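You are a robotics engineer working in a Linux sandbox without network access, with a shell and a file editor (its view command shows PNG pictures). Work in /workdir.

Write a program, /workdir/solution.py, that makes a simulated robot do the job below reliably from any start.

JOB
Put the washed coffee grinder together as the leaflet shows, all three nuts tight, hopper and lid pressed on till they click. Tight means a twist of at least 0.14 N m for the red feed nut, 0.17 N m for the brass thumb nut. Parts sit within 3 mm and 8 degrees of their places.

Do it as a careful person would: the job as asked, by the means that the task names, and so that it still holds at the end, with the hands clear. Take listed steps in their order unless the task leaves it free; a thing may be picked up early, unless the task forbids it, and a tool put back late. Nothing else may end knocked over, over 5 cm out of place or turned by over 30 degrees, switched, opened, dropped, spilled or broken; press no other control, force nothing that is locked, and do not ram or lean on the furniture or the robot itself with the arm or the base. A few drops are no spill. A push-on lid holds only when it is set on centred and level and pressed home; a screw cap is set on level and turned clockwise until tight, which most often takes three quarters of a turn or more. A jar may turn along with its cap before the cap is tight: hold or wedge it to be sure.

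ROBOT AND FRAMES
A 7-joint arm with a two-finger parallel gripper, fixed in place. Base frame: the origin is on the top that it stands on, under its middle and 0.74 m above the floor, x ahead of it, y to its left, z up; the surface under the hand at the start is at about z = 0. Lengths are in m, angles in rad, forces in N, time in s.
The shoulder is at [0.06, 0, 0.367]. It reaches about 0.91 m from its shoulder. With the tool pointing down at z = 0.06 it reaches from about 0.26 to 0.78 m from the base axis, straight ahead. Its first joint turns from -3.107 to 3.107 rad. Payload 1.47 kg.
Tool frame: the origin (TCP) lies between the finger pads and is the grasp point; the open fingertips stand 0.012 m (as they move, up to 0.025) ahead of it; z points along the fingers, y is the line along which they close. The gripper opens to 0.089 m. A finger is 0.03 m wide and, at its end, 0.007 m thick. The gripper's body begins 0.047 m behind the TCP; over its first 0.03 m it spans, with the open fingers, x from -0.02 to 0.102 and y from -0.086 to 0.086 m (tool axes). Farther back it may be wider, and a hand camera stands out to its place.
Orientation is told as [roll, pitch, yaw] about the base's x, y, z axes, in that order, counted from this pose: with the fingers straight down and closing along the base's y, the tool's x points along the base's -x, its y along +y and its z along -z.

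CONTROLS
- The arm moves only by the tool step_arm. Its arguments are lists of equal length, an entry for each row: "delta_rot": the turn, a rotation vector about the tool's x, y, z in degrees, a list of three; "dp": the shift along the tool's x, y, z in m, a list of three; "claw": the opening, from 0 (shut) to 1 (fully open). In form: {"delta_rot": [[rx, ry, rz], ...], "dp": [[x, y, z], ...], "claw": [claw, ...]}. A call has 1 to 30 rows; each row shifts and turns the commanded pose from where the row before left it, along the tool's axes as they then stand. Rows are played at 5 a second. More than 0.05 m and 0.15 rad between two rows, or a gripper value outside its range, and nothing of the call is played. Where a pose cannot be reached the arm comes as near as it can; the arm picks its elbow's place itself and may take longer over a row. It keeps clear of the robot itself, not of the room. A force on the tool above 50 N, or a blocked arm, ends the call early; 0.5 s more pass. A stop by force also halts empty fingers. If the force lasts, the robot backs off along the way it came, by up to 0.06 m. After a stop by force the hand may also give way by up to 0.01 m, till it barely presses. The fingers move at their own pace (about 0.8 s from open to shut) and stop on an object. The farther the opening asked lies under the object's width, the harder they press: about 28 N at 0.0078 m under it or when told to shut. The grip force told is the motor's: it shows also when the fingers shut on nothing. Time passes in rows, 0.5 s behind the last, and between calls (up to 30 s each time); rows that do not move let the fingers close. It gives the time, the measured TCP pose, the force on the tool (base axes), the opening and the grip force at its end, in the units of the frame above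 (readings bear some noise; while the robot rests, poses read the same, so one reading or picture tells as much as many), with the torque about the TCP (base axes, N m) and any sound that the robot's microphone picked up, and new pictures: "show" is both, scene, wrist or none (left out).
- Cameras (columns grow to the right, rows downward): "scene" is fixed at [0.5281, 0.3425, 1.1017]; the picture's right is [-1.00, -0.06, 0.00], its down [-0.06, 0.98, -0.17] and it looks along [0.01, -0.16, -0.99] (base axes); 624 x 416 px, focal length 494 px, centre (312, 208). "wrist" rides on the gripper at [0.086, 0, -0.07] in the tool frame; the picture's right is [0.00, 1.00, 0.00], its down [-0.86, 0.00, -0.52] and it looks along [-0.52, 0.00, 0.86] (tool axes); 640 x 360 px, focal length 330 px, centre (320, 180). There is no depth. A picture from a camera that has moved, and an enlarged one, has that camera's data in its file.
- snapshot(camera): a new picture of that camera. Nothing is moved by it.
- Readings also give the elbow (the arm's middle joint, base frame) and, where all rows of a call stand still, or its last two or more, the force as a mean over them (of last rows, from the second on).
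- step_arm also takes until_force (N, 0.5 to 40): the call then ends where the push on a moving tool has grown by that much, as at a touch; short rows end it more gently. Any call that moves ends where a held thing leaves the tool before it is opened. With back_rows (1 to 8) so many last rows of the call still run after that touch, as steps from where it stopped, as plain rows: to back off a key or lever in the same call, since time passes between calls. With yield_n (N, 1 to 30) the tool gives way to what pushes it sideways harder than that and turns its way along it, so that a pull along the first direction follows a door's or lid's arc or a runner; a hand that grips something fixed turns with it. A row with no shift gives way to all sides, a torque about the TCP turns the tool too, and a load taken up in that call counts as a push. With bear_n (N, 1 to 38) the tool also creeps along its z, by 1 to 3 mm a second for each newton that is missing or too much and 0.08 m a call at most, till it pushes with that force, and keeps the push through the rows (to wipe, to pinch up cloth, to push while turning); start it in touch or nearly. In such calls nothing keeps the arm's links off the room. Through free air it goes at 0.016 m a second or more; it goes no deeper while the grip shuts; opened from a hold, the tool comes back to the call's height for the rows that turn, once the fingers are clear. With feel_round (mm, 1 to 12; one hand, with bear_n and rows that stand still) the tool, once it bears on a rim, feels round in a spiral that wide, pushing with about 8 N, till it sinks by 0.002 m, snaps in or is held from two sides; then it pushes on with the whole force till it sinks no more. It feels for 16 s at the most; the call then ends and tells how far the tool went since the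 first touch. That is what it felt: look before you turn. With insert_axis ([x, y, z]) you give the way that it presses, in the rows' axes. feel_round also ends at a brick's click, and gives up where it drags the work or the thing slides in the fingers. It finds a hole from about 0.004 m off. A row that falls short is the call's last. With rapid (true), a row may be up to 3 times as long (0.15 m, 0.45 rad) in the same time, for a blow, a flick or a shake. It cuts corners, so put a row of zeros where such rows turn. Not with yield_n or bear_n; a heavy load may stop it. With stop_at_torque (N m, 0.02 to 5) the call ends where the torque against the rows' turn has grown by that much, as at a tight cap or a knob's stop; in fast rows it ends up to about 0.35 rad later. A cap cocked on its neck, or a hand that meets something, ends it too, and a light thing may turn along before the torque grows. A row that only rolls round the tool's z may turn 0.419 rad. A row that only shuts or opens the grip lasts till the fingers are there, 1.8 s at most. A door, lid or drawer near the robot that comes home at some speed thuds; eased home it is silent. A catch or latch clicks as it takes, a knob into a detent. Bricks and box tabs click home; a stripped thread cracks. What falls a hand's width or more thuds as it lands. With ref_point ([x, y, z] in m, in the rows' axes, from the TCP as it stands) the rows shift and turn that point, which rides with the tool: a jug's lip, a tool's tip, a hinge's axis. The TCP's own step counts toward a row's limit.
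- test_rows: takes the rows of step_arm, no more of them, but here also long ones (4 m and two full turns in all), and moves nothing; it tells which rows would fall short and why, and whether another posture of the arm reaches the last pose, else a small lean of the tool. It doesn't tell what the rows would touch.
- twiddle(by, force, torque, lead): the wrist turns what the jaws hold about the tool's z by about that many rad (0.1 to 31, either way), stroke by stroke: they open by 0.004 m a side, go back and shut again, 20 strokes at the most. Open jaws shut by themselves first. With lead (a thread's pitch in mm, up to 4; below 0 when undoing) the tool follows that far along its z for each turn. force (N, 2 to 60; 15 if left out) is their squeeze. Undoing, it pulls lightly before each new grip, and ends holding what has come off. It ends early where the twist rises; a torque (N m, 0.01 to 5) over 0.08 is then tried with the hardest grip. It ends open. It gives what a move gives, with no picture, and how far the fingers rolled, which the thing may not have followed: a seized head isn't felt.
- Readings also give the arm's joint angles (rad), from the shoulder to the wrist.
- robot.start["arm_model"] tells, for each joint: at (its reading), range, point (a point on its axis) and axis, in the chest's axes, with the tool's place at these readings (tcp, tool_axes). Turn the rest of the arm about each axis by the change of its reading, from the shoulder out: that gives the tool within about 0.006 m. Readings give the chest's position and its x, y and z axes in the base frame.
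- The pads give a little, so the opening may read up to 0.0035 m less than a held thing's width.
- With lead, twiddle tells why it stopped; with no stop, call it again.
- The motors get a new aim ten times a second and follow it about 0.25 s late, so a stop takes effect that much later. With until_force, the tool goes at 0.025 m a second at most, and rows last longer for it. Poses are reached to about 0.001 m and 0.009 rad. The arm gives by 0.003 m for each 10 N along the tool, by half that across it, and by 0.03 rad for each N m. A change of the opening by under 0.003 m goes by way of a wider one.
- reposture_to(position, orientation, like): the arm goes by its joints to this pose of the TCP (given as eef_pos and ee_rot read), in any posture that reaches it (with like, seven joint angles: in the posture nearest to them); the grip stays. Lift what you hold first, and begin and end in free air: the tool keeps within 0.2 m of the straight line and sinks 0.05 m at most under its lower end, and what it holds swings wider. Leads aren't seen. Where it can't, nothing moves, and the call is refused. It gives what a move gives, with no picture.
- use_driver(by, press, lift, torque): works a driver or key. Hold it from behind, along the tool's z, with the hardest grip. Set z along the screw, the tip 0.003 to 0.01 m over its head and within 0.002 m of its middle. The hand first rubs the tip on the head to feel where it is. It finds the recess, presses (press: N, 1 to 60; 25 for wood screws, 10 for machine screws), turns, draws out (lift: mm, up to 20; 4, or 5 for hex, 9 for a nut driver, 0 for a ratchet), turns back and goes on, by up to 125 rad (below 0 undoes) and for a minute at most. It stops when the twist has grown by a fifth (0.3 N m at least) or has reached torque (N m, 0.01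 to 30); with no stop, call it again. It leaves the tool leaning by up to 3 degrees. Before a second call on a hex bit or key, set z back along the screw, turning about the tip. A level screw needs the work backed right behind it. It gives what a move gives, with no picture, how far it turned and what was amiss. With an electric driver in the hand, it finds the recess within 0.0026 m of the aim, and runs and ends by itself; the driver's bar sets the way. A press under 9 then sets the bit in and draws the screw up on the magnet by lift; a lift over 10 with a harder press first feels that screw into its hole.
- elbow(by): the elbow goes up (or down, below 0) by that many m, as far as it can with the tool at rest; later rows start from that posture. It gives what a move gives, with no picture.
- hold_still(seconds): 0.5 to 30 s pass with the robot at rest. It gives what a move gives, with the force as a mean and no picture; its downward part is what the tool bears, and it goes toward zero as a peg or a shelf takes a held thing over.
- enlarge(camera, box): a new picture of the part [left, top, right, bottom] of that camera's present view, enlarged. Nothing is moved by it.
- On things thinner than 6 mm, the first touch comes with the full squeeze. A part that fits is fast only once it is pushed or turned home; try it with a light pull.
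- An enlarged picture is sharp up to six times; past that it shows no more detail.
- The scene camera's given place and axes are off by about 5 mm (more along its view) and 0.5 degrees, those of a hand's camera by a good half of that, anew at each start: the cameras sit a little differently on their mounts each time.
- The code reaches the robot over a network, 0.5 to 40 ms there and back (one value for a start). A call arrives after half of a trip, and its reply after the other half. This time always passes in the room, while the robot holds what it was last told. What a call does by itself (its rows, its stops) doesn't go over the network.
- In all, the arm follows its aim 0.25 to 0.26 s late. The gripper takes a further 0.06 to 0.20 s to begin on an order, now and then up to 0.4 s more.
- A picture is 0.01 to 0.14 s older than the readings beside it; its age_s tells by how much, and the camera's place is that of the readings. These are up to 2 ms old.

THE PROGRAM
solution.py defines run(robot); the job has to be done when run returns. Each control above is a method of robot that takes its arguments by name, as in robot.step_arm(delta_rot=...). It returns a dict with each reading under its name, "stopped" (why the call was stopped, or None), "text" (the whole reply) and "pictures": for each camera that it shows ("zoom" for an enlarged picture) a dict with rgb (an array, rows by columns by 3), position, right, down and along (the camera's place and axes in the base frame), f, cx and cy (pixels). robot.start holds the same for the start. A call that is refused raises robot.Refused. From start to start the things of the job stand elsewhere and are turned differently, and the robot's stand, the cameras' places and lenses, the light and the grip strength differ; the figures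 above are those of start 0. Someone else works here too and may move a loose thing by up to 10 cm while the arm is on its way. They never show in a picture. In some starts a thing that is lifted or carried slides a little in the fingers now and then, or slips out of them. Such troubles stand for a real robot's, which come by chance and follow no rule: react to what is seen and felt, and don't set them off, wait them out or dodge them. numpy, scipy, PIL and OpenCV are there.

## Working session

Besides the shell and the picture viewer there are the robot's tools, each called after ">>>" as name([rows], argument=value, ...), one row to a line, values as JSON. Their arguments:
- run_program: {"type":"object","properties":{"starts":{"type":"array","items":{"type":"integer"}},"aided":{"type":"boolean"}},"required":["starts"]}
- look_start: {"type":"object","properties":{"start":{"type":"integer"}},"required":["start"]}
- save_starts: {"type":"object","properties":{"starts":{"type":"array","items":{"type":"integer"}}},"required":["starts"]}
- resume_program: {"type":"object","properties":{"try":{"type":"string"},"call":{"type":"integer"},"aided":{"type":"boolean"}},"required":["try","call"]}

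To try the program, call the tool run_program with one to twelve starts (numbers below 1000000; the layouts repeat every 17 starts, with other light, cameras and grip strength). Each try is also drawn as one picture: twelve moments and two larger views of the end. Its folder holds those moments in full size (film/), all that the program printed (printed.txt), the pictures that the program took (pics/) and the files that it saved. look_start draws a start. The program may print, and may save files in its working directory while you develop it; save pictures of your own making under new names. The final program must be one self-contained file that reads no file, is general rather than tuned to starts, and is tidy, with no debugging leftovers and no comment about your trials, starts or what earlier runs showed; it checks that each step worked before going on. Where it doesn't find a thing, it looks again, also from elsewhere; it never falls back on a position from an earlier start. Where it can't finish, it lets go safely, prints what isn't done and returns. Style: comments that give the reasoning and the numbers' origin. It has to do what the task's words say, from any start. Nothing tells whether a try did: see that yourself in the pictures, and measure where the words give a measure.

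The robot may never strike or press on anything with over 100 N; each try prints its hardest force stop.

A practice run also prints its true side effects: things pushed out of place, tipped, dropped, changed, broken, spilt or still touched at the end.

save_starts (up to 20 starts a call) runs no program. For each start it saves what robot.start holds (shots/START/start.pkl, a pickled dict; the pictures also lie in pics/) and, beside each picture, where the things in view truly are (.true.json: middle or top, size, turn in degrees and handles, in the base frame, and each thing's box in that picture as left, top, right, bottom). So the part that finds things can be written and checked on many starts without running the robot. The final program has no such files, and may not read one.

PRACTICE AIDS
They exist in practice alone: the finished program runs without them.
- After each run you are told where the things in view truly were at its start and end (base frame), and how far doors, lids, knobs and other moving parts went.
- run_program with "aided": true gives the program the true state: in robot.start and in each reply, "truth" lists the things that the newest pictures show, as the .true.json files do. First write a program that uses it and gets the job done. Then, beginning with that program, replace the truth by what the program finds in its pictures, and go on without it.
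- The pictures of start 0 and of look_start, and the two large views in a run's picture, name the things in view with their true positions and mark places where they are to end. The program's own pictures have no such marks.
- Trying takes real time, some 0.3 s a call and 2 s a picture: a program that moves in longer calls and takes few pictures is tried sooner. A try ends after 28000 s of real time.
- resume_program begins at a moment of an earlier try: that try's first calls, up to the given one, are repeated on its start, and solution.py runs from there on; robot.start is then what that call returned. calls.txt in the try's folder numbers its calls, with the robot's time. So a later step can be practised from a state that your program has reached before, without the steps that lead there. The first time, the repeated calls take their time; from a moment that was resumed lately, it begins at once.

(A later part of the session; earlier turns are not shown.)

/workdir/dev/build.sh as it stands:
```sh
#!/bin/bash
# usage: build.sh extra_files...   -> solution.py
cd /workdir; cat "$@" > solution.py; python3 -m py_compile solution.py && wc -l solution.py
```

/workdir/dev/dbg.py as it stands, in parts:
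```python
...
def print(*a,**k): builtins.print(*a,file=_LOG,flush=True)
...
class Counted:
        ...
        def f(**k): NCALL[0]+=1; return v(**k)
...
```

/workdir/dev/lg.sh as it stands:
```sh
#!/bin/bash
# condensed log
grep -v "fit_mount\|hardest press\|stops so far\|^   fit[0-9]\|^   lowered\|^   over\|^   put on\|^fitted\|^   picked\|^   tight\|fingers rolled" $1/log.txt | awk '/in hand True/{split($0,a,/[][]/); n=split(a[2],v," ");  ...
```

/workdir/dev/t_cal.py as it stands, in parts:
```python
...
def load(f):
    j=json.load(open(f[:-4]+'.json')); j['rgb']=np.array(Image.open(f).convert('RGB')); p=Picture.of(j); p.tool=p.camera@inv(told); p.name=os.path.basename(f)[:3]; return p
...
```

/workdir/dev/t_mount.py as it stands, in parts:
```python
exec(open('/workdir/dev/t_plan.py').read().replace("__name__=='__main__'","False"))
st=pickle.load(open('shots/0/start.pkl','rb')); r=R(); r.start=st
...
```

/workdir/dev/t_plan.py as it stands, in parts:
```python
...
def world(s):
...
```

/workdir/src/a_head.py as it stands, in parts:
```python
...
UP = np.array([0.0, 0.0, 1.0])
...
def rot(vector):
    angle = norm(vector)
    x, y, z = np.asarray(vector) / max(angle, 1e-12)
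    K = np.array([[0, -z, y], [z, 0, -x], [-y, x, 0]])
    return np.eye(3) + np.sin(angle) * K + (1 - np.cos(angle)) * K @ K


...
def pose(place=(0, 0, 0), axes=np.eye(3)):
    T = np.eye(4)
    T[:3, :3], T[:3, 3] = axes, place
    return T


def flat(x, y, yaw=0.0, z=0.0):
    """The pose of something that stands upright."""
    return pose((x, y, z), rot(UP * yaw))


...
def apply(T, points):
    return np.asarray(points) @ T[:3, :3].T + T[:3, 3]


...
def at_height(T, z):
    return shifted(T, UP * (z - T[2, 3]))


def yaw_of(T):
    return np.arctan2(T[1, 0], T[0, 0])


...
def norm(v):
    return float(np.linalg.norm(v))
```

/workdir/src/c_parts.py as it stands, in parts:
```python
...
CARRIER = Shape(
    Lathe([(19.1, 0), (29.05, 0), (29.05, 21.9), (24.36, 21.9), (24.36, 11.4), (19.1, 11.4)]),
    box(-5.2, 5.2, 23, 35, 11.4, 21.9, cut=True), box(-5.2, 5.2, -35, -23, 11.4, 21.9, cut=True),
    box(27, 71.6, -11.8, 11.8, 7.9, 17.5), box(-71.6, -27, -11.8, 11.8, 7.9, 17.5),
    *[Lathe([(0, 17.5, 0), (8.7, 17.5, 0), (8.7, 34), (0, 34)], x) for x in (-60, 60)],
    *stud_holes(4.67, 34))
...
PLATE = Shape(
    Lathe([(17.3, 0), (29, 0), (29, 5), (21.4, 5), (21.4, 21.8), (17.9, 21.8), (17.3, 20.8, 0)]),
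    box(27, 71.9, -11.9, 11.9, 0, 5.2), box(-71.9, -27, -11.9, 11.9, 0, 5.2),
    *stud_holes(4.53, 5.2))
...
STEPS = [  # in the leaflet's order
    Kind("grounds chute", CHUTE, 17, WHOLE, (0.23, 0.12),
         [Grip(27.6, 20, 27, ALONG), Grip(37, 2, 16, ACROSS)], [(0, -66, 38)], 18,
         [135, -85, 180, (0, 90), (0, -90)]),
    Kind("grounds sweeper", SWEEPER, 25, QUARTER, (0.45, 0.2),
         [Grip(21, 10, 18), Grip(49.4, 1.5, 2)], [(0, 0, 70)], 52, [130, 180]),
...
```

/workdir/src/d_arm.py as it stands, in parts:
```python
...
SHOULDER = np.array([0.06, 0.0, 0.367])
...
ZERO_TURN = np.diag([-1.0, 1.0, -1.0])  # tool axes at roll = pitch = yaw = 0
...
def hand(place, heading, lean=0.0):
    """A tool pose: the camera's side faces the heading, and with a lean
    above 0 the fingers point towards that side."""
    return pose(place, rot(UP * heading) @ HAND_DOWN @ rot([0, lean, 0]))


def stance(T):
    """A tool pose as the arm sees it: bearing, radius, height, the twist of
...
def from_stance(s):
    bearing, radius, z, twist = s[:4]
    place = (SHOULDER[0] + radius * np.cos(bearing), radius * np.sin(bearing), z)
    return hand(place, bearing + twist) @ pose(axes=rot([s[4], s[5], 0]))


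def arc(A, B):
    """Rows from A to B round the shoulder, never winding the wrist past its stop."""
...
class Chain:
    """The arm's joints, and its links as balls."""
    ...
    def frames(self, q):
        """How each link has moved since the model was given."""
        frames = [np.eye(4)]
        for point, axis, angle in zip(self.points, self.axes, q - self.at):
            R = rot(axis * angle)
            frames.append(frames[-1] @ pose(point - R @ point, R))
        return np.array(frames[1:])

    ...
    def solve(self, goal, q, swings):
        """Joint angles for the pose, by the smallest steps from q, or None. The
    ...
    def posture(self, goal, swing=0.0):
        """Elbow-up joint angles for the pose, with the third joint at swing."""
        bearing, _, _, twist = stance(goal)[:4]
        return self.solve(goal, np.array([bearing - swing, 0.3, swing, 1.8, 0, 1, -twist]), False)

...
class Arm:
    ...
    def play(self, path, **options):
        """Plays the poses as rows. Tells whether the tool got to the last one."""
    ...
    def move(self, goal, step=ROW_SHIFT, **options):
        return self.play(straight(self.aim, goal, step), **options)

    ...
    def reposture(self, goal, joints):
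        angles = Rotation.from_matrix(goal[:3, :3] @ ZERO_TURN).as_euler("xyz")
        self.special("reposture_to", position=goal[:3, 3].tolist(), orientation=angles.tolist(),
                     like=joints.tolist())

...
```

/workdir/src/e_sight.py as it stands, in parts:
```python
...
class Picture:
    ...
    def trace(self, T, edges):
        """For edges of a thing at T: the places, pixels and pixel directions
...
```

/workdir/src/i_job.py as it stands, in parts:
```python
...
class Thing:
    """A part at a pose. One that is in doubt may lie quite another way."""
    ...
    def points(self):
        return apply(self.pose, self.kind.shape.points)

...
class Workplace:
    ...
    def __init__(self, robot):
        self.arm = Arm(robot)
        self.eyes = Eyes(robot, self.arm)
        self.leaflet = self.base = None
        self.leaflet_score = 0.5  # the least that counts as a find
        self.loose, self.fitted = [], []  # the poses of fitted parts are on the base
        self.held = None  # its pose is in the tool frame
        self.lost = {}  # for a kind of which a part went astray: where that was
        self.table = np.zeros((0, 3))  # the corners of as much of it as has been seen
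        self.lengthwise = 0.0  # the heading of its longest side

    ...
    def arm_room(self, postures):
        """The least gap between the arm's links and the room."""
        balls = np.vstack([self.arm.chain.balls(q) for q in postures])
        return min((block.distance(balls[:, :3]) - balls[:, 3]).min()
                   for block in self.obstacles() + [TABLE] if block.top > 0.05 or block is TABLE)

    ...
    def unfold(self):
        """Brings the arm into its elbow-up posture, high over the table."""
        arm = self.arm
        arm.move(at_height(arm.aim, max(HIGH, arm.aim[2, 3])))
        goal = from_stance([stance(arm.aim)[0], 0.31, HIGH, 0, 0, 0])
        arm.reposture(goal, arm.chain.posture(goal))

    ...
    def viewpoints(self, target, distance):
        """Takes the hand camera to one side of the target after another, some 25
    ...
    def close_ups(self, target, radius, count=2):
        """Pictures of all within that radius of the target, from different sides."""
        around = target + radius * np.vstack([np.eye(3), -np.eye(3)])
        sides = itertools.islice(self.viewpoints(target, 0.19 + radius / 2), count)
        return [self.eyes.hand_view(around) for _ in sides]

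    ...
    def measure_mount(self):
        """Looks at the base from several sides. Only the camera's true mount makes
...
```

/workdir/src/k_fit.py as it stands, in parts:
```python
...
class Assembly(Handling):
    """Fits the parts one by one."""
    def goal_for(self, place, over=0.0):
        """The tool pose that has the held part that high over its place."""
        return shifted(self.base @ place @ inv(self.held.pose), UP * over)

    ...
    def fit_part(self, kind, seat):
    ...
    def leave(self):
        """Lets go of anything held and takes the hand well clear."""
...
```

```bash
cd /workdir; for s in 14 9 15; do echo "== $s"; dev/lg.sh runs/028_start$s 150 | grep -v "spiral True [0-9] \|base now\|^   survey\|^   wall\|^   base \|calibrated"; done; grep -h "swung" runs/02[5-8]*/log.txt | awk '{d=$3-$4; if(d<0)d=-d; if(d>0.15) n++} END{print n, NR}'
```

```text
== 14
   swung to 0.25: 0.18 room 205 err [-0.33 -0.07 -0.53]
   swung to 0.00: -0.00 room 174 err [ 0.38  0.18 -0.09]
     > t158.6 z 163.8 w 18.9 stopped in row 3: the held thing left the tool; the commanded pose is now the measured one 
cone burr: it has slipped out of the fingers
   recover t159 wall 134 #125 p [ 534.8 -128.2  163.8] err [0. 0. 0.] w 18.9 F [ 0.7 -0.8  0.8] tw 0.1 lean 0.0 q7 0.1
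   swung to 0.00: 0.00 room 239 err [-0.4  0.1  0. ]
   in hand True moved [-1.46 -0.05 -0.9 ] r[ 0.04 -1.07  0.  ]
   in hand True moved [ 0.7  -0.03 -0.92] r[0.36 0.07 0.24]
   swung to 0.00: -0.03 room 189 err [-0.11  0.49 -0.2 ]
   swung to 0.00: -0.17 room 192 err [ 0.21 -0.22 -0.31]
     > t1122.5 z 191.6 w 56.0 stopped in row 9: touch {'heard': 'snap'}
     > t1185.5 z 239.5 w 0.0  {'heard': 'snap'}
   pressed t1189 wall 1137 #633 p [ 395.8 -308.   265.6] err [ 0.77 -1.33  0.44] w 0.0 F [ 0.2 -0.9 -0.1] tw 0.0 lean 0.0 q7 -0.0
   press (-0.2,-0.2,245.3|0.2,0.2,0.8) (-0.1,-0.5,240.9|-0.0,-0.2,-0.4) (-0.2,-0.4,240.9|-0.2,-0.1,0.4) (-0.2,0.2,240.8|0.0,-0.8,2.1) (-0.2,0.1,240.8|
   TRUTH done 2 [162, 202]
     > t1201.5 z 239.7 w 0.0  {'heard': 'pop'}
   SHEAR 1 1
   pressed t1246 wall 1238 #677 p [ 394.7 -307.3  265.1] err [-0.64 -1.31 -0.06] w 0.0 F [ 0.   0.3 -0.2] tw -0.0 lean 0.0 q7 0.0
   press (-0.5,-0.3,246.5|-0.4,-0.3,-0.1) (-0.4,-0.2,246.4|-0.1,-0.0,-0.2) (-0.2,-0.3,246.4|-0.0,-0.0,-0.1) (-0.7,-0.1,239.6|0.8,-0.1,0.7) (-0.7,-0.1,
     > t1259.7 z 173.3 w 56.0  {'heard': 'snap'}
     > t1261.2 z 193.2 w 56.0  {'heard': 'pop'}
     > t1264.3 z 173.1 w 56.0 stopped in row 13: touch {'heard': 'snap'}
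   TRUTH relatched 2 [162, 202]
     > t1278.0 z 239.6 w 0.0  {'heard': 'pop'}
   SHEAR 0 1
   pressed t1326 wall 1362 #738 p [ 394.9 -305.2  265.4] err [-0.9   0.75  0.24] w 0.0 F [ 0.  -0.4  0.4] tw -0.0 lean -0.0 q7 -0.0
   press (-0.7,0.6,245.9|0.5,0.4,-0.2) (-0.6,-0.5,245.7|-0.5,-0.3,0.6) (-0.5,-0.5,245.8|-0.2,0.0,1.0) (0.3,0.2,247.2|0.1,-0.2,0.6) (0.3,0.3,247.1|-0.9
     > t1343.1 z 173.5 w 56.0 stopped in row 13: touch {'heard': 'snap'}
   TRUTH relatched 2 [162, 202]
the grinder is assembled
== 9
   swung to 0.25: 0.25 room 141 err [-0.65 -0.19 -0.15]
   swung to -0.75: -0.70 room 126 err [0.43 0.37 0.4 ]
   in hand True moved [-0.19 -0.06  4.86] r[0.06 0.4  0.18]
   swung to 0.00: -0.08 room 150 err [ 0.16 -0.17 -0.1 ]
     > t163.3 z 179.7 w 18.7 stopped in row 3: the held thing left the tool; the commanded pose is now the measured one 
cone burr: it has slipped out of the fingers
   recover t163 wall 133 #129 p [ 603.  -383.2  179.7] err [0. 0. 0.] w 18.7 F [0.4 0.1 1.8] tw 0.1 lean 0.0 q7 -0.2
   in hand True moved [-1.41 -0.06 -0.73] r[ 0.02 -1.09 -0.  ]
   swung to 0.25: 0.26 room 147 err [0.   0.36 0.37]
   swung to -0.50: -0.46 room 123 err [-0.11  0.2  -0.1 ]
   swung to -0.50: -0.47 room 85 err [ 0.1   0.1  -0.18]
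   swung to 0.50: 0.45 room 261 err [ 0.22  0.15 -0.39]
     > t1130.5 z 190.0 w 56.0 stopped in row 9: touch {'heard': 'snap'}
     > t1187.9 z 239.6 w 0.0  {'heard': 'snap'}
   pressed t1191 wall 1175 #634 p [ 361.1 -125.8  265.1] err [-1.87  1.14 -0.08] w 0.0 F [-0.2  0.9 -0.8] tw -0.0 lean 0.0 q7 0.0
   press (-1.2,-0.3,246.9|0.2,-0.5,1.1) (0.0,0.1,246.9|0.0,-0.9,-0.3) (0.0,0.1,240.7|-0.3,0.5,-0.3) (0.2,0.3,240.6|0.0,-0.0,1.7) (0.2,0.3,240.6|0.1,0.
   TRUTH done 2 [162, 202]
     > t1202.4 z 239.6 w 0.0  {'heard': 'pop'}
   SHEAR 0 1
   pressed t1245 wall 1271 #677 p [ 361.4 -126.   265.7] err [-0.82 -0.24  0.52] w 0.0 F [ 0.4 -1.   0.5] tw 0.0 lean 0.0 q7 0.0
   press (0.4,0.1,245.9|0.0,0.4,-0.1) (0.3,0.1,246.6|-0.1,0.9,0.1) (0.0,0.1,246.3|0.1,-0.7,0.5) (0.2,0.2,239.5|0.9,0.0,-0.2) (0.1,-0.1,239.6|-0.1,0.3,
     > t1255.2 z 172.7 w 55.7  {'heard': 'snap'}
     > t1256.8 z 193.0 w 55.7  {'heard': 'pop'}
     > t1259.8 z 172.8 w 55.7 stopped in row 13: touch {'heard': 'snap'}
   TRUTH relatched 2 [162, 202]
     > t1273.6 z 239.6 w 0.0  {'heard': 'pop'}
   SHEAR 0 1
   pressed t1316 wall 1385 #729 p [ 362.2 -126.2  264.5] err [-0.07 -0.89 -0.68] w 0.0 F [-0.5  0.3  0.3] tw 0.0 lean -0.0 q7 0.0
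   press (0.6,-0.0,246.7|0.7,0.4,0.1) (0.8,-0.4,246.4|-0.7,-0.1,-0.3) (-0.6,-0.0,246.6|-0.4,0.6,-0.2) (0.5,0.4,245.5|-0.1,1.1,-0.3) (-0.4,0.1,246.1|1.
     > t1327.9 z 173.8 w 55.4  {'heard': 'snap'}
     > t1329.4 z 193.5 w 55.4  {'heard': 'pop'}
     > t1332.3 z 173.9 w 55.4 stopped in row 12: touch {'heard': 'snap'}
   TRUTH relatched 2 [162, 202]
the grinder is assembled
== 15
   width 15.6 for 27.6
grounds chute: the fingers no longer hold it
   recover t78 wall 71 #65 p [433.3  16.9 138.7] err [1.66 1.15 0.54] w 15.6 F [ 0.5  0.  -0.4] tw 0.7 lean -0.1 q7 -0.5
     > t78.8 z 138.2 w 15.6 stopped in row 1: the held thing left the tool; the commanded pose is now the measured one 
   swung to 0.00: 0.03 room 219 err [-0.4  0.1 -0.2]
   swung to 0.00: 0.04 room 221 err [-0.15 -0.39 -0.09]
   set down tilt 0 t131 wall 110 #106 p [407.4  65.7 137.1] err [0.13 0.36 0.  ] w 39.1 F [0.  0.2 0.4] tw 1.5 lean -0.0 q7 -1.5
   spiral True 10 (1.0,-66.0,55.5|-1,1,4|0.02) (1.1,-66.1,55.5|1,-0,3|-0.03) (1.2,-66.3,55.5|-0,1,4|0.02) (1.2,-66.5,55.5|-0,-0,3|0.03) (1.2,-66.6,55.
   swung to 0.25: 0.24 room 211 err [ 0.28  0.2  -0.13]
   in hand True moved [-0.33 -0.02  1.57] r[-0.07  0.39  0.04]
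   swung to 0.25: 0.21 room 166 err [-0.4   0.09 -0.5 ]
   swung to 0.00: -0.13 room 230 err [ 0.12 -0.02 -0.05]
   width 12.4 for 24.8
   width 12.4 for 24.8
brass thumb nut: the fingers did not close on it
   recover t751 wall 623 #500 p [274.8 -58.2 123.6] err [-0.18  0.29  0.22] w 36.4 F [-0.5  0.2  0.8] tw -0.3 lean -0.2 q7 0.2
   swung to 0.00: -0.38 room 232 err [ 0.  -0.1  0.1]
   swung to 0.25: 0.15 room 204 err [-0.1 -0.6  0.3]
   swung to 0.00: -0.03 room 202 err [-0.08  0.14  0.21]
   in hand True moved [-0.93  0.12  0.91] r[ 0.06 -0.57 -0.  ]
     > t1258.0 z 190.7 w 55.6 stopped in row 8: touch {'heard': 'snap'}
     > t1321.2 z 239.4 w 0.3  {'heard': 'snap'}
   pressed t1324 wall 1263 #734 p [ 450.1 -235.3  265.5] err [ 0.06 -0.62  0.1 ] w 0.3 F [ 0.3  0.5 -0.5] tw -0.0 lean 0.0 q7 -0.0
   press (0.7,-0.1,246.1|-0.4,-0.2,1.5) (0.9,-0.3,247.2|0.0,1.2,0.5) (-0.4,-0.5,246.1|0.2,-0.1,0.4) (-0.4,-0.5,246.2|0.3,0.3,-0.8) (-0.4,-0.5,246.1|-0
   TRUTH done 2 [162, 202]
     > t1338.0 z 239.7 w 0.3  {'heard': 'pop'}
   SHEAR 1 1
   pressed t1382 wall 1362 #780 p [ 449.9 -234.8  265.1] err [-1.96  0.44 -0.3 ] w 0.3 F [ 0.2  0.1 -0.2] tw -0.0 lean -0.0 q7 -0.0
   press (-0.5,0.3,245.6|0.6,-0.0,-0.8) (-0.5,0.1,247.1|-0.2,0.7,0.2) (-0.6,-0.0,246.0|0.3,0.3,0.0) (0.6,0.3,246.0|-0.0,0.4,0.1) (-0.2,0.2,247.0|0.2,-
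     > t1397.6 z 172.7 w 56.0 stopped in row 13: touch {'heard': 'snap'}
   TRUTH relatched 2 [162, 202]
     > t1410.9 z 239.4 w 0.2  {'heard': 'pop'}
   SHEAR 0 1
   pressed t1460 wall 1531 #836 p [ 451.2 -235.   265.6] err [0.32 0.73 0.2 ] w 0.2 F [0.5 0.8 0.3] tw 0.0 lean 0.0 q7 -0.0
   press (0.6,0.5,245.6|0.1,0.8,0.1) (0.7,0.5,246.7|0.2,0.5,0.2) (-0.3,-0.5,246.8|-0.5,-0.3,-0.0) (-0.4,0.1,246.9|0.2,-0.6,-0.5) (-0.2,-0.7,246.6|-0.5
     > t1474.2 z 173.1 w 55.9 stopped in row 13: touch {'heard': 'snap'}
   TRUTH relatched 2 [162, 202]
the grinder is assembled
38 109
```

```bash
cd /workdir; cat > dev/t_kin.py <<'EOF'
"""kinematic dry run: t_kin.py seed starts..."""
import sys; _argv=sys.argv[1:]; __name__='lib'
exec(open('/workdir/dev/t_plan.py').read()); exec(open('/workdir/src/k_fit.py').read())
VERB=os.environ.get('V')
def swivel(chain,q):
    F=chain.frames(q); el=apply(F[2],chain.points[3]); wr=apply(F[4],chain.points[5])
    w=wr-SHOULDER; w/=norm(w); u=el-SHOULDER; u-=w*(u@w); up=UP-w*w[2]
    return np.arctan2(np.cross(up,u)@w,up@u)
class Fake:
    class Refused(Exception): pass
    def __init__(s,start):
        s.start=start; s.chain=Chain(start); s.q=np.array(start['joint angles']); s.w=.089; s.trace=[]; s.n=0; s.rep=0
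        s.T=pose(start['eef_pos'],Rotation.from_euler('xyz',start['ee_rot']).as_matrix()@ZERO_TURN)
    def reply(s,**k):
        return dict(eef_pos=s.T[:3,3],ee_rot=Rotation.from_matrix(s.T[:3,:3]@ZERO_TURN).as_euler('xyz'),width=s.w,force=[0,0,0],wrist_torque=[0,0,0],**{'joint angles':s.q},**k)
    def hold_still(s,seconds): return s.reply()
    def test_rows(s,**k): return {}
    def step_arm(s,delta_rot,dp,claw,**k):
        s.n+=1
        for r,d,c in zip(delta_rot,dp,claw):
            T=s.T@pose(d,rot(np.radians(r))); q=s.chain.solve(T,s.q,True); s.w=c*.089
            if q is None: print('   SHORT',s.q); return s.reply(stopped='short')
            s.T,s.q=T,q; s.trace.append(q)
        return s.reply()
    def reposture_to(s,position,orientation,like):
        s.rep+=1; q=np.array(like); s.trace+=list(np.linspace(s.q,q,5)[1:]) if s.rep>1 else []; s.q=q
        s.T=pose(position,Rotation.from_euler('xyz',orientation).as_matrix()@ZERO_TURN); return s.reply()
class Dry(Assembly):
    def take_in(s,*a,**k): pass
    def measure(s,t): return True
    def holds(s,h): return True
    def see_in_hand(s): pass
    def fit_in_hand(s,*a): return s.held.pose,1
    def base_stayed(s): return True
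    def see_on_seat(s,kind,place):
        if RNG.random()<.15: s.close_ups(apply(s.base@place,kind.shape.weight),.04)
        return s.base@place
    def guess_mount(s,p): pass
    def fit_mount(s,p,r): return 1
    def find_base(s):
        for _ in itertools.islice(s.viewpoints(s.base[:3,3]+.15*UP,.3),1): pass
    def fit_base(s,p,g,reach=0): return g,1
    def slide_on(s,place): s.arm.move(s.goal_for(place),step=.01); return RNG.random()>.25
    def tighten(s): s.go(hand(apply(s.base@s.fitted[-1].pose,(0,0,.06)),stance(s.base)[0]))
    def latch(s,shape): s.go(hand(apply(s.base,(0,0,.262)),stance(s.base)[0]))
    def examine(s,kind,T):
        s.close_ups(apply(T,kind.shape.weight),.06); t=Thing(kind,flat(*T[:2,3],yaw_of(T))); s.loose.append(t); return t
    def put_down(s,z,steady): s.arm.lower=lambda z_,**k:s.arm.move(at_height(s.arm.aim,z)); super().put_down(z,steady); del s.arm.lower
    def go(s,goal):
        q0=s.arm.joints; r0=s.arm.robot.rep; super().go(goal)
        if VERB: print('    go',stance(goal),q0[:4],'->',s.arm.joints[:4],'psi %.2f'%swivel(s.arm.chain,s.arm.joints),'rep',s.arm.robot.rep-r0)
def dry(sn,seed):
    global RNG; RNG=np.random.default_rng(seed*100+sn)
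    w=world(sn); r=Fake(w.arm.robot.start); j=Dry(r); j.eyes.hand_view=lambda *a:None
    for k in ('loose','base','leaflet','table','lengthwise'): setattr(j,k,getattr(w,k))
    if seed:
        for t in j.loose: t.pose=t.pose@flat(*RNG.normal(0,.004,2),RNG.uniform(-3,3)*(t.kind.shape not in(CARRIER,PLATE)))
    t0=time.time(); j.unfold(); r.trace=[]; j.measure_mount(); out=[]; worst=(1,'')
    for kind in STEPS:
        for seat in kind.seats:
            if not any(t.kind is kind for t in j.loose): j.fitted.append(Thing(kind,seat)); out.append('missing '+kind.name); continue
            if VERB: print('  ',kind.name)
            k=len(r.trace)
            try: j.fit_part(kind,seat)
            except Trouble as t: out.append('FAIL %s'%t); j.held=None; j.fitted.append(Thing(kind,seat))
            last=j.fitted.pop()
            if r.trace[k:]: worst=min(worst,(j.arm_room(r.trace[k::2]) if kind.shape not in() else 1,kind.name))
            j.fitted.append(last)
    j.leave(); Q=np.array(r.trace); psi=np.array([swivel(r.chain,q) for q in Q[::2]])
    print(sn,seed,'q3max %.2f psimax %.2f q2min %.2f room %.0f(%s) rep %d calls %d %.0fs'%(abs(Q[:,2]).max(),abs(psi).max(),Q[:,1].min(),worst[0]*1e3,worst[1],r.rep,r.n,time.time()-t0),'; '.join(out),flush=True)
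for sn in map(int,_argv[1:]): dry(sn,int(_argv[0]))
EOF
export OMP_NUM_THREADS=1; V=1 python3 dev/t_kin.py 0 16 2>&1 | cut -c1-200 | head -40; python3 -c "
import pickle; print(pickle.load(open('/workdir/shots/16/start.pkl','rb'))['arm_model']['range'])"
```

```text
    go [0.265 0.468 0.348 0.002 0.    0.3  ] [ 1.093 -0.578  0.     2.441] -> [ 0.678 -0.239 -0.393  2.311] psi 0.11 rep 0
    go [0.265 0.439 0.19  0.002 0.    0.35 ] [ 0.678 -0.239 -0.393  2.311] -> [ 0.707 -0.001 -0.443  2.648] psi 0.00 rep 0
    go [0.301 0.449 0.19  2.066 0.    0.   ] [ 0.707 -0.001 -0.443  2.648] -> [ 0.653  0.154 -0.353  2.299] psi -0.05 rep 0
    go [ 0.234  0.448  0.19  -2.068  0.     0.   ] [ 0.653  0.154 -0.353  2.299] -> [ 0.346  0.141 -0.112  2.305] psi -0.02 rep 2
    go [ 0.267  0.457  0.165 -2.3    0.     0.   ] [ 0.346  0.141 -0.112  2.305] -> [ 0.379  0.222 -0.112  2.286] psi -0.02 rep 0
    go [ 0.267  0.457  0.165 -0.8    0.     0.   ] [ 0.379  0.222 -0.112  2.286] -> [0.228 0.221 0.039 2.286] psi 0.01 rep 0
    go [0.267 0.457 0.165 0.8   0.    0.   ] [0.228 0.221 0.039 2.286] -> [0.031 0.228 0.236 2.285] psi 0.05 rep 0
    go [0.267 0.457 0.165 2.3   0.    0.   ] [0.031 0.228 0.236 2.285] -> [-0.133  0.24   0.399  2.284] psi 0.09 rep 0
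   grounds chute
    go [ 0.677  0.315  0.141 -0.869  0.     0.4  ] [-0.133  0.24   0.399  2.284] -> [ 0.219 -0.162  0.506  2.892] psi -0.08 rep 4
    go [0.405 0.476 0.2   1.218 0.    0.4  ] [ 0.183 -0.166  0.542  2.894] -> [ 2.263 -0.424 -1.969  2.3  ] psi 0.39 rep 0
   grounds sweeper
    go [ 0.497  0.635  0.127 -0.044  0.     0.   ] [ 2.498 -0.597 -2.246  2.31 ] -> [ 2.857 -1.609 -1.508  1.377] psi 1.64 rep 2
    go [0.267 0.457 0.186 0.047 0.    0.   ] [ 2.857 -1.609 -1.508  1.379] -> [ 2.239 -1.975 -1.183  2.154] psi 2.10 rep 1
    go [0.265 0.452 0.275 0.002 0.    0.3  ] [ 2.154 -1.939 -1.35   2.178] -> [ 2.107 -1.865 -1.072  2.365] psi 2.02 rep 0
    go [0.338 0.462 0.271 1.429 0.    0.   ] [ 2.107 -1.865 -1.072  2.365] -> [ 2.362 -1.731 -1.078  2.038] psi 1.96 rep 0
    go [ 0.195  0.46   0.271 -1.429  0.     0.   ] [ 2.362 -1.731 -1.078  2.038] -> [ 2.186 -1.675 -1.115  2.046] psi 1.89 rep 0
   cone burr
    go [0.411 0.583 0.118 0.13  0.    0.   ] [ 2.186 -1.675 -1.115  2.046] -> [ 2.612 -1.766 -1.407  1.657] psi 1.82 rep 0
    go [0.267 0.457 0.177 0.047 0.    0.   ] [ 2.611 -1.766 -1.407  1.659] -> [ 2.162 -1.79  -1.316  2.156] psi 1.88 rep 0
   red feed nut
    go [-0.085  0.564  0.121 -0.124  0.     0.   ] [ 2.146 -1.814 -1.36   2.168] -> [ 2.07  -1.825 -1.369  1.746] psi 1.89 rep 0
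    go [0.267 0.457 0.18  0.047 0.    0.   ] [ 2.07  -1.825 -1.368  1.747] -> [ 2.166 -1.792 -1.307  2.154] psi 1.88 rep 0
    go [0.267 0.457 0.168 0.    0.    0.   ] [ 2.163 -1.797 -1.315  2.157] -> [ 2.156 -1.809 -1.333  2.162] psi 1.89 rep 0
   spacer sleeve
    go [ 0.096  0.556  0.122 -0.322  0.     0.   ] [ 2.156 -1.809 -1.333  2.162] -> [ 2.225 -1.822 -1.377  1.783] psi 1.89 rep 0
    go [0.242 0.516 0.191 0.072 0.    0.   ] [ 2.225 -1.822 -1.377  1.785] -> [ 2.298 -1.741 -1.282  1.921] psi 1.87 rep 0
    go [0.265 0.452 0.275 0.002 0.    0.3  ] [ 2.29  -1.759 -1.304  1.93 ] -> [ 2.057 -1.77  -1.115  2.363] psi 1.91 rep 0
    go [0.338 0.462 0.271 1.429 0.    0.   ] [ 2.057 -1.77  -1.115  2.363] -> [ 2.328 -1.665 -1.122  2.039] psi 1.88 rep 0
    go [ 0.195  0.46   0.271 -1.429  0.     0.   ] [ 2.328 -1.665 -1.122  2.039] -> [ 2.131 -1.556 -1.186  2.05 ] psi 1.74 rep 0
   spacer sleeve
    go [ 0.365  0.73   0.124 -0.068  0.     0.2  ] [ 2.131 -1.556 -1.186  2.05 ] -> [ 2.93  -1.652 -1.477  1.049] psi 1.69 rep 0
   SHORT [ 3.004 -1.72  -1.504  0.914 -1.823  1.355  0.49 ]
spacer sleeve: the fingers met something on the way down
    go [0.362 0.756 0.208 0.001 0.    0.3  ] [ 2.93  -1.651 -1.477  1.048] -> [ 3.001 -1.708 -1.121  1.009] psi 2.03 rep 1
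Traceback (most recent call last):
  File "/workdir/dev/t_kin.py", line 71, in <module>
    for sn in map(int,_argv[1:]): dry(sn,int(_argv[0]))
                                  ~~~^^^^^^^^^^^^^^^^^^
  File "/workdir/dev/t_kin.py", line 64, in dry
[[-3.05433, 3.05433], [-2.02458, 2.05949], [-3.05433, 3.05433], [-0.05236, 3.15905], [-3.05433, 3.05433], [-1.65806, 3.10669], [-3.05433, 3.05433]]
```

```bash
cd /workdir; grep -h "swung" runs/02[5-8]*/log.txt | awk '{d=$3-$4; if(d<0)d=-d; if(d>0.12 && $4>-0.8) print}' | cut -c1-80; grep -B3 -A3 "swung to 0.00: -0.49" runs/027_start7/log.txt | cut -c1-170;  grep -B3 -A3 "swung to 0.00: -0.38" runs/028_start15/log.txt | cut -c1-170
```

```text
   swung to -0.75: -0.53 room 104 err [-0.41  0.18 -0.  ]
   swung to -0.25: -0.56 room 115 err [0.3  0.   0.05]
   swung to -0.25: -0.08 room 192 err [-0.44 -0.18  0.27]
   swung to 0.00: -0.49 room 226 err [ 0.45 -0.3   0.23]
   swung to 0.25: -0.55 room 226 err [ 0.31 -0.17  0.13]
   swung to 0.00: -0.17 room 192 err [ 0.21 -0.22 -0.31]
   swung to 0.00: -0.13 room 230 err [ 0.12 -0.02 -0.05]
   swung to 0.00: -0.38 room 232 err [ 0.  -0.1  0.1]
     > t1329.8 z 191.0 w 55.4 stopped in row 5: touch {'heard': 'snap'}
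   lowered t1330 [  1.1   -0.87 127.53] r[   0.07   -0.11 -120.13] F [ 0.4  1.9 -2.2]
   fit101 see_on_seat share 0.96 delta [-0.04  0.77 -1.35] r[-0.41 -0.12  0.  ] 
   swung to 0.00: -0.49 room 226 err [ 0.45 -0.3   0.23]
   fit102 fit_base share 0.76 delta [-0.01  0.07 -0.  ] r[-0.    0.   -0.06] 
   fit103 fit_base share 0.71 delta [-0.02  0.02 -0.  ] r[-0.    0.   -0.02] 
   base now [ 346.67 -340.76    0.  ] r[  0.    0.  133.9]
   spiral True 2 (-60.3,-0.0,132.1|0,-0,-1|0.02) (-60.3,-0.0,132.1|0,-0,-0|0.00)
   lowered t782 [-60.13   0.67 129.36] r[ -0.07   0.08 -15.15] F [-0.6  0.7 -0.5]
   fit90 see_on_seat share 0.97 delta [-0.65  0.42  7.5 ] r[ 0.09 -0.61 -0.  ] 
   swung to 0.00: -0.38 room 232 err [ 0.  -0.1  0.1]
   fit91 fit_base share 0.76 delta [-0.13 -0.07 -0.  ] r[-0.   -0.    0.14] 
   fit92 fit_base share 0.74 delta [ 0.01 -0.06 -0.  ] r[-0.   -0.    0.02] 
   base now [ 451.06 -235.17   -0.  ] r[-0.   0.  33.4]
```

```bash
cd /workdir; cat > dev/x_swing.py <<'EOF'

def run(robot):
    j=Assembly(robot); a=j.arm; j.unfold(); np.set_printoptions(precision=2,suppress=True)
    b=stance(a.aim)[0]
    for r,z,tw,lean in ((.445,.238,0,0),(.445,.238,2,0),(.42,.19,1,0),(.36,.2,0,0),(.33,.3,0,.3),(.45,.35,0,.3)):
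        a.play(arc(a.aim,from_stance([b,r,z,tw,0,lean])))
        print('pose',r,z,tw,lean,a.joints)
        for s in (-.3,-.6,-.3,0,.3,.6,.3,0):
            q=a.chain.posture(a.aim,s); q2=a.chain.solve(a.aim,np.r_[a.joints[:2],s,a.joints[3:]],False)
            if q is None: print('  none',s); continue
            t=a.reply['time_s']; here=a.aim; a.reposture(here,q)
            print('  ',s,'like',q[:4],'other',None if q2 is None else q2[:3],'got',a.joints[:4],'%.1fs'%(a.reply['time_s']-t),'%.1f'%(1e3*norm((a.tool-here)[:3,3])))
EOF
dev/build.sh src/*.py dev/x_swing.py
```

```text
2230 solution.py
```

>>> run_program(starts=[7], aided=true)

```text
start 7: the program ran to its end; ended at 71 s after 56 calls; force stops 0; side effects: none; picture: runs/029_start7/film.png
truly, at the start (base frame, m): grinder base middle [0.348, -0.339, 0.068], turned 134.0 degrees; grounds sweeper middle [0.387, -0.222, 0.01], turned -1.0 degrees; cone burr middle [0.601, -0.542, 0.009], turned -149.0 degrees; spacer sleeve middle [0.24, -0.151, 0.01], turned 112.0 degrees; burr carrier middle [0.589, -0.376, 0.017], turned -59.0 degrees; ring burr middle [0.582, -0.626, 0.011], turned -24.0 degrees; throat plate middle [0.466, -0.511, 0.011], turned 130.0 degrees; orange scale ring middle [0.465, -0.171, 0.007], turned 14.0 degrees; grounds chute middle [0.084, -0.22, 0.016], turned 114.0 degrees; red feed nut middle [0.454, -0.262, 0.01], turned -89.0 degrees; brass thumb nut middle [0.394, -0.131, 0.008], turned 79.0 degrees; brass thumb nut middle [0.324, -0.102, 0.008], turned -142.0 degrees; bean hopper middle [0.258, -0.461, 0.034], turned -153.0 degrees; grinder lid middle [0.192, -0.277, 0.013], turned 157.0 degrees
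truly, at the end (base frame, m): grinder base middle [0.348, -0.339, 0.068], turned 134.0 degrees; grounds sweeper middle [0.387, -0.222, 0.01], turned -1.0 degrees; cone burr middle [0.601, -0.542, 0.009], turned -149.0 degrees; spacer sleeve middle [0.24, -0.151, 0.01], turned 112.0 degrees; spacer sleeve middle [0.235, 0.06, 0.01], turned 4.0 degrees; burr carrier middle [0.589, -0.376, 0.017], turned -59.0 degrees; ring burr middle [0.582, -0.626, 0.011], turned -24.0 degrees; throat plate middle [0.466, -0.511, 0.011], turned 130.0 degrees; orange scale ring middle [0.465, -0.171, 0.007], turned 14.0 degrees; grounds chute middle [0.084, -0.22, 0.016], turned 114.0 degrees; red feed nut middle [0.454, -0.262, 0.01], turned -89.0 degrees; brass thumb nut middle [0.394, -0.131, 0.008], turned 79.0 degrees; brass thumb nut middle [0.324, -0.102, 0.008], turned -142.0 degrees; bean hopper middle [0.258, -0.461, 0.034], turned -153.0 degrees; grinder lid middle [0.192, -0.277, 0.013], turned 157.0 degrees
1] 1.0s 0.6
   -0.6 like [ 0.57 -0.18 -0.6   2.61] other [ 0.57 -0.18 -0.6 ] got [ 0.52 -0.17 -0.56  2.61] 1.1s 0.2
   -0.3 like [ 0.27 -0.16 -0.3   2.61] other [ 0.27 -0.16 -0.3 ] got [ 0.26 -0.15 -0.28  2.61] 1.1s 0.5
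   0 like [-0.02 -0.15  0.    2.61] other [-0.02 -0.15  0.  ] got [ 0.01 -0.15 -0.03  2.61] 1.0s 0.2
   0.3 like [-0.32 -0.16  0.3   2.61] other [-0.32 -0.16  0.3 ] got [-0.26 -0.15  0.24  2.61] 1.1s 0.1
   0.6 like [-0.61 -0.18  0.6   2.61] other [-0.61 -0.18  0.6 ] got [-0.61 -0.18  0.59  2.61] 1.1s 0.7
   0.3 like [-0.32 -0.16  0.3   2.61] other [-0.32 -0.16  0.3 ] got [-0.36 -0.16  0.34  2.61] 1.1s 0.4
   0 like [-0.02 -0.15  0.    2.61] other [-0.02 -0.15  0.  ] got [-0.07 -0.15  0.05  2.61] 1.1s 0.3
pose 0.33 0.3 0 0.3 [-0.02 -0.69  0.    2.81  0.    0.72  0.  ]
   -0.3 like [ 0.27 -0.73 -0.3   2.81] other [ 0.27 -0.73 -0.3 ] got [ 0.26 -0.72 -0.29  2.81] 1.1s 0.3
   -0.6 like [ 0.59 -0.83 -0.6   2.78] other [ 0.59 -0.83 -0.6 ] got [ 0.55 -0.81 -0.56  2.79] 1.0s 0.5
   -0.3 like [ 0.27 -0.73 -0.3   2.81] other [ 0.27 -0.73 -0.3 ] got [ 0.26 -0.73 -0.29  2.81] 1.1s 0.5
   0 like [-0.02 -0.7   0.    2.82] other [-0.02 -0.7   0.  ] got [-0.01 -0.7  -0.01  2.82] 1.1s 0.7
   0.3 like [-0.32 -0.73  0.3   2.81] other [-0.32 -0.73  0.3 ] got [-0.33 -0.73  0.31  2.81] 1.1s 0.2
   0.6 like [-0.63 -0.83  0.6   2.78] other [-0.63 -0.83  0.6 ] got [-0.65 -0.84  0.62  2.78] 1.1s 0.4
   0.3 like [-0.32 -0.73  0.3   2.81] other [-0.32 -0.73  0.3 ] got [-0.33 -0.73  0.31  2.81] 1.1s 0.2
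   0 like [-0.02 -0.7   0.    2.82] other [-0.02 -0.7   0.  ] got [-0.02 -0.7   0.    2.82] 1.1s 0.4
pose 0.45 0.35 0 0.3 [-0.03 -0.29  0.    2.37  0.    0.77 -0.01]
   -0.3 like [ 0.3  -0.3  -0.3   2.37] other [ 0.3 -0.3 -0.3] got [ 0.29 -0.3  -0.29  2.36] 1.1s 0.7
   -0.6 like [ 0.62 -0.35 -0.6   2.36] other [ 0.62 -0.35 -0.6 ] got [ 0.58 -0.34 -0.56  2.36] 1.1s 0.1
   -0.3 like [ 0.3  -0.3  -0.3   2.36] other [ 0.3 -0.3 -0.3] got [ 0.33 -0.3  -0.33  2.36] 1.1s 0.3
   0 like [-0.02 -0.29  0.    2.37] other [-0.02 -0.29  0.  ] got [ 0.02 -0.29 -0.04  2.37] 1.1s 0.2
   0.3 like [-0.34 -0.3   0.3   2.36] other [-0.34 -0.3   0.3 ] got [-0.28 -0.3   0.25  2.36] 1.1s 0.6
   0.6 like [-0.67 -0.35  0.6   2.36] other [-0.67 -0.35  0.6 ] got [-0.69 -0.36  0.62  2.36] 1.2s 0.5
   0.3 like [-0.34 -0.3   0.3   2.36] other [-0.34 -0.3   0.3 ] got [-0.33 -0.3   0.28  2.36] 1.2s 0.3
   0 like [-0.02 -0.29  0.    2.37] other [-0.02 -0.29  0.  ] got [-0.02 -0.29 -0.    2.37] 1.0s 0.5
```

```bash
cd /workdir; head -30 runs/029_start7/printed.txt | cut -c1-150
```

```text
pose 0.445 0.238 0 0 [ 0.    0.04 -0.02  2.27 -0.    0.84 -0.01]
   -0.3 like [ 0.28  0.04 -0.3   2.27] other [ 0.28  0.04 -0.3 ] got [ 0.    0.04 -0.02  2.27] 1.1s 0.3
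   -0.6 like [ 0.58  0.05 -0.6   2.27] other [ 0.58  0.05 -0.6 ] got [ 0.4   0.04 -0.42  2.27] 1.4s 0.6
   -0.3 like [ 0.28  0.04 -0.3   2.27] other [ 0.28  0.04 -0.3 ] got [ 0.4   0.04 -0.42  2.27] 0.9s 0.2
   0 like [-0.02  0.04  0.    2.27] other [-0.02  0.04  0.  ] got [ 0.03  0.04 -0.05  2.27] 1.2s 0.3
   0.3 like [-0.32  0.04  0.3   2.27] other [-0.32  0.04  0.3 ] got [ 0.03  0.04 -0.05  2.27] 1.1s 0.3
   0.6 like [-0.62  0.05  0.6   2.27] other [-0.62  0.05  0.6 ] got [-0.51  0.04  0.5   2.27] 1.5s 0.2
   0.3 like [-0.32  0.04  0.3   2.27] other [-0.32  0.04  0.3 ] got [-0.51  0.04  0.5   2.27] 1.0s 0.1
   0 like [-0.02  0.04  0.    2.27] other [-0.02  0.04  0.  ] got [-0.24  0.04  0.22  2.27] 1.3s 0.1
pose 0.445 0.238 2 0 [-0.26  0.04  0.24  2.27 -0.01  0.83 -1.99]
   -0.3 like [ 0.28  0.04 -0.3   2.27] other [ 0.28  0.04 -0.3 ] got [ 0.13  0.04 -0.15  2.27] 1.4s 0.4
   -0.6 like [ 0.57  0.04 -0.6   2.27] other [ 0.57  0.04 -0.6 ] got [ 0.5   0.04 -0.53  2.27] 1.3s 0.1
   -0.3 like [ 0.28  0.04 -0.3   2.27] other [ 0.28  0.04 -0.3 ] got [ 0.5   0.04 -0.53  2.27] 1.1s 0.1
   0 like [-0.02  0.04  0.    2.27] other [-0.02  0.04  0.  ] got [ 0.13  0.04 -0.16  2.27] 1.3s 0.0
   0.3 like [-0.32  0.04  0.3   2.27] other [-0.32  0.04  0.3 ] got [-0.28  0.04  0.26  2.27] 1.3s 0.1
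   0.6 like [-0.62  0.04  0.6   2.28] other [-0.62  0.04  0.6 ] got [-0.27  0.04  0.25  2.27] 1.0s 0.2
   0.3 like [-0.32  0.04  0.3   2.27] other [-0.32  0.04  0.3 ] got [-0.27  0.04  0.25  2.27] 0.8s 0.0
   0 like [-0.02  0.04  0.    2.27] other [-0.02  0.04  0.  ] got [-0.27  0.04  0.25  2.27] 1.1s 0.0
pose 0.42 0.19 1 0 [-0.24  0.06  0.21  2.41 -0.02  0.68 -0.98]
   -0.3 like [ 0.28  0.06 -0.3   2.41] other [ 0.28  0.06 -0.3 ] got [ 0.09  0.06 -0.11  2.41] 1.3s 0.5
   -0.6 like [ 0.58  0.08 -0.6   2.41] other [ 0.58  0.08 -0.6 ] got [ 0.57  0.07 -0.6   2.41] 1.3s 0.3
   -0.3 like [ 0.28  0.07 -0.3   2.41] other [ 0.28  0.07 -0.3 ] got [ 0.38  0.07 -0.41  2.41] 1.1s 0.2
   0 like [-0.02  0.06  0.    2.41] other [-0.02  0.06  0.  ] got [ 0.16  0.06 -0.18  2.41] 1.2s 0.0
   0.3 like [-0.32  0.07  0.3   2.41] other [-0.32  0.07  0.3 ] got [-0.13  0.06  0.1   2.41] 1.3s 0.6
   0.6 like [-0.62  0.08  0.6   2.41] other [-0.62  0.08  0.6 ] got [-0.58  0.07  0.56  2.41] 1.2s 0.2
   0.3 like [-0.32  0.07  0.3   2.41] other [-0.32  0.07  0.3 ] got [-0.36  0.07  0.34  2.41] 1.1s 0.3
   0 like [-0.02  0.06  0.    2.41] other [-0.02  0.06  0.  ] got [-0.13  0.06  0.11  2.41] 1.1s 0.1
pose 0.36 0.2 0 0 [-0.04 -0.15  0.02  2.62  0.    0.68  0.  ]
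   -0.3 like [ 0.27 -0.16 -0.3   2.61] other [ 0.27 -0.16 -0.3 ] got [ 0.26 -0.15 -0.28  2.61] 1.0s 0.6
   -0.6 like [ 0.57 -0.18 -0.6   2.61] other [ 0.57 -0.18 -0.6 ] got [ 0.52 -0.17 -0.56  2.61] 1.1s 0.2
```

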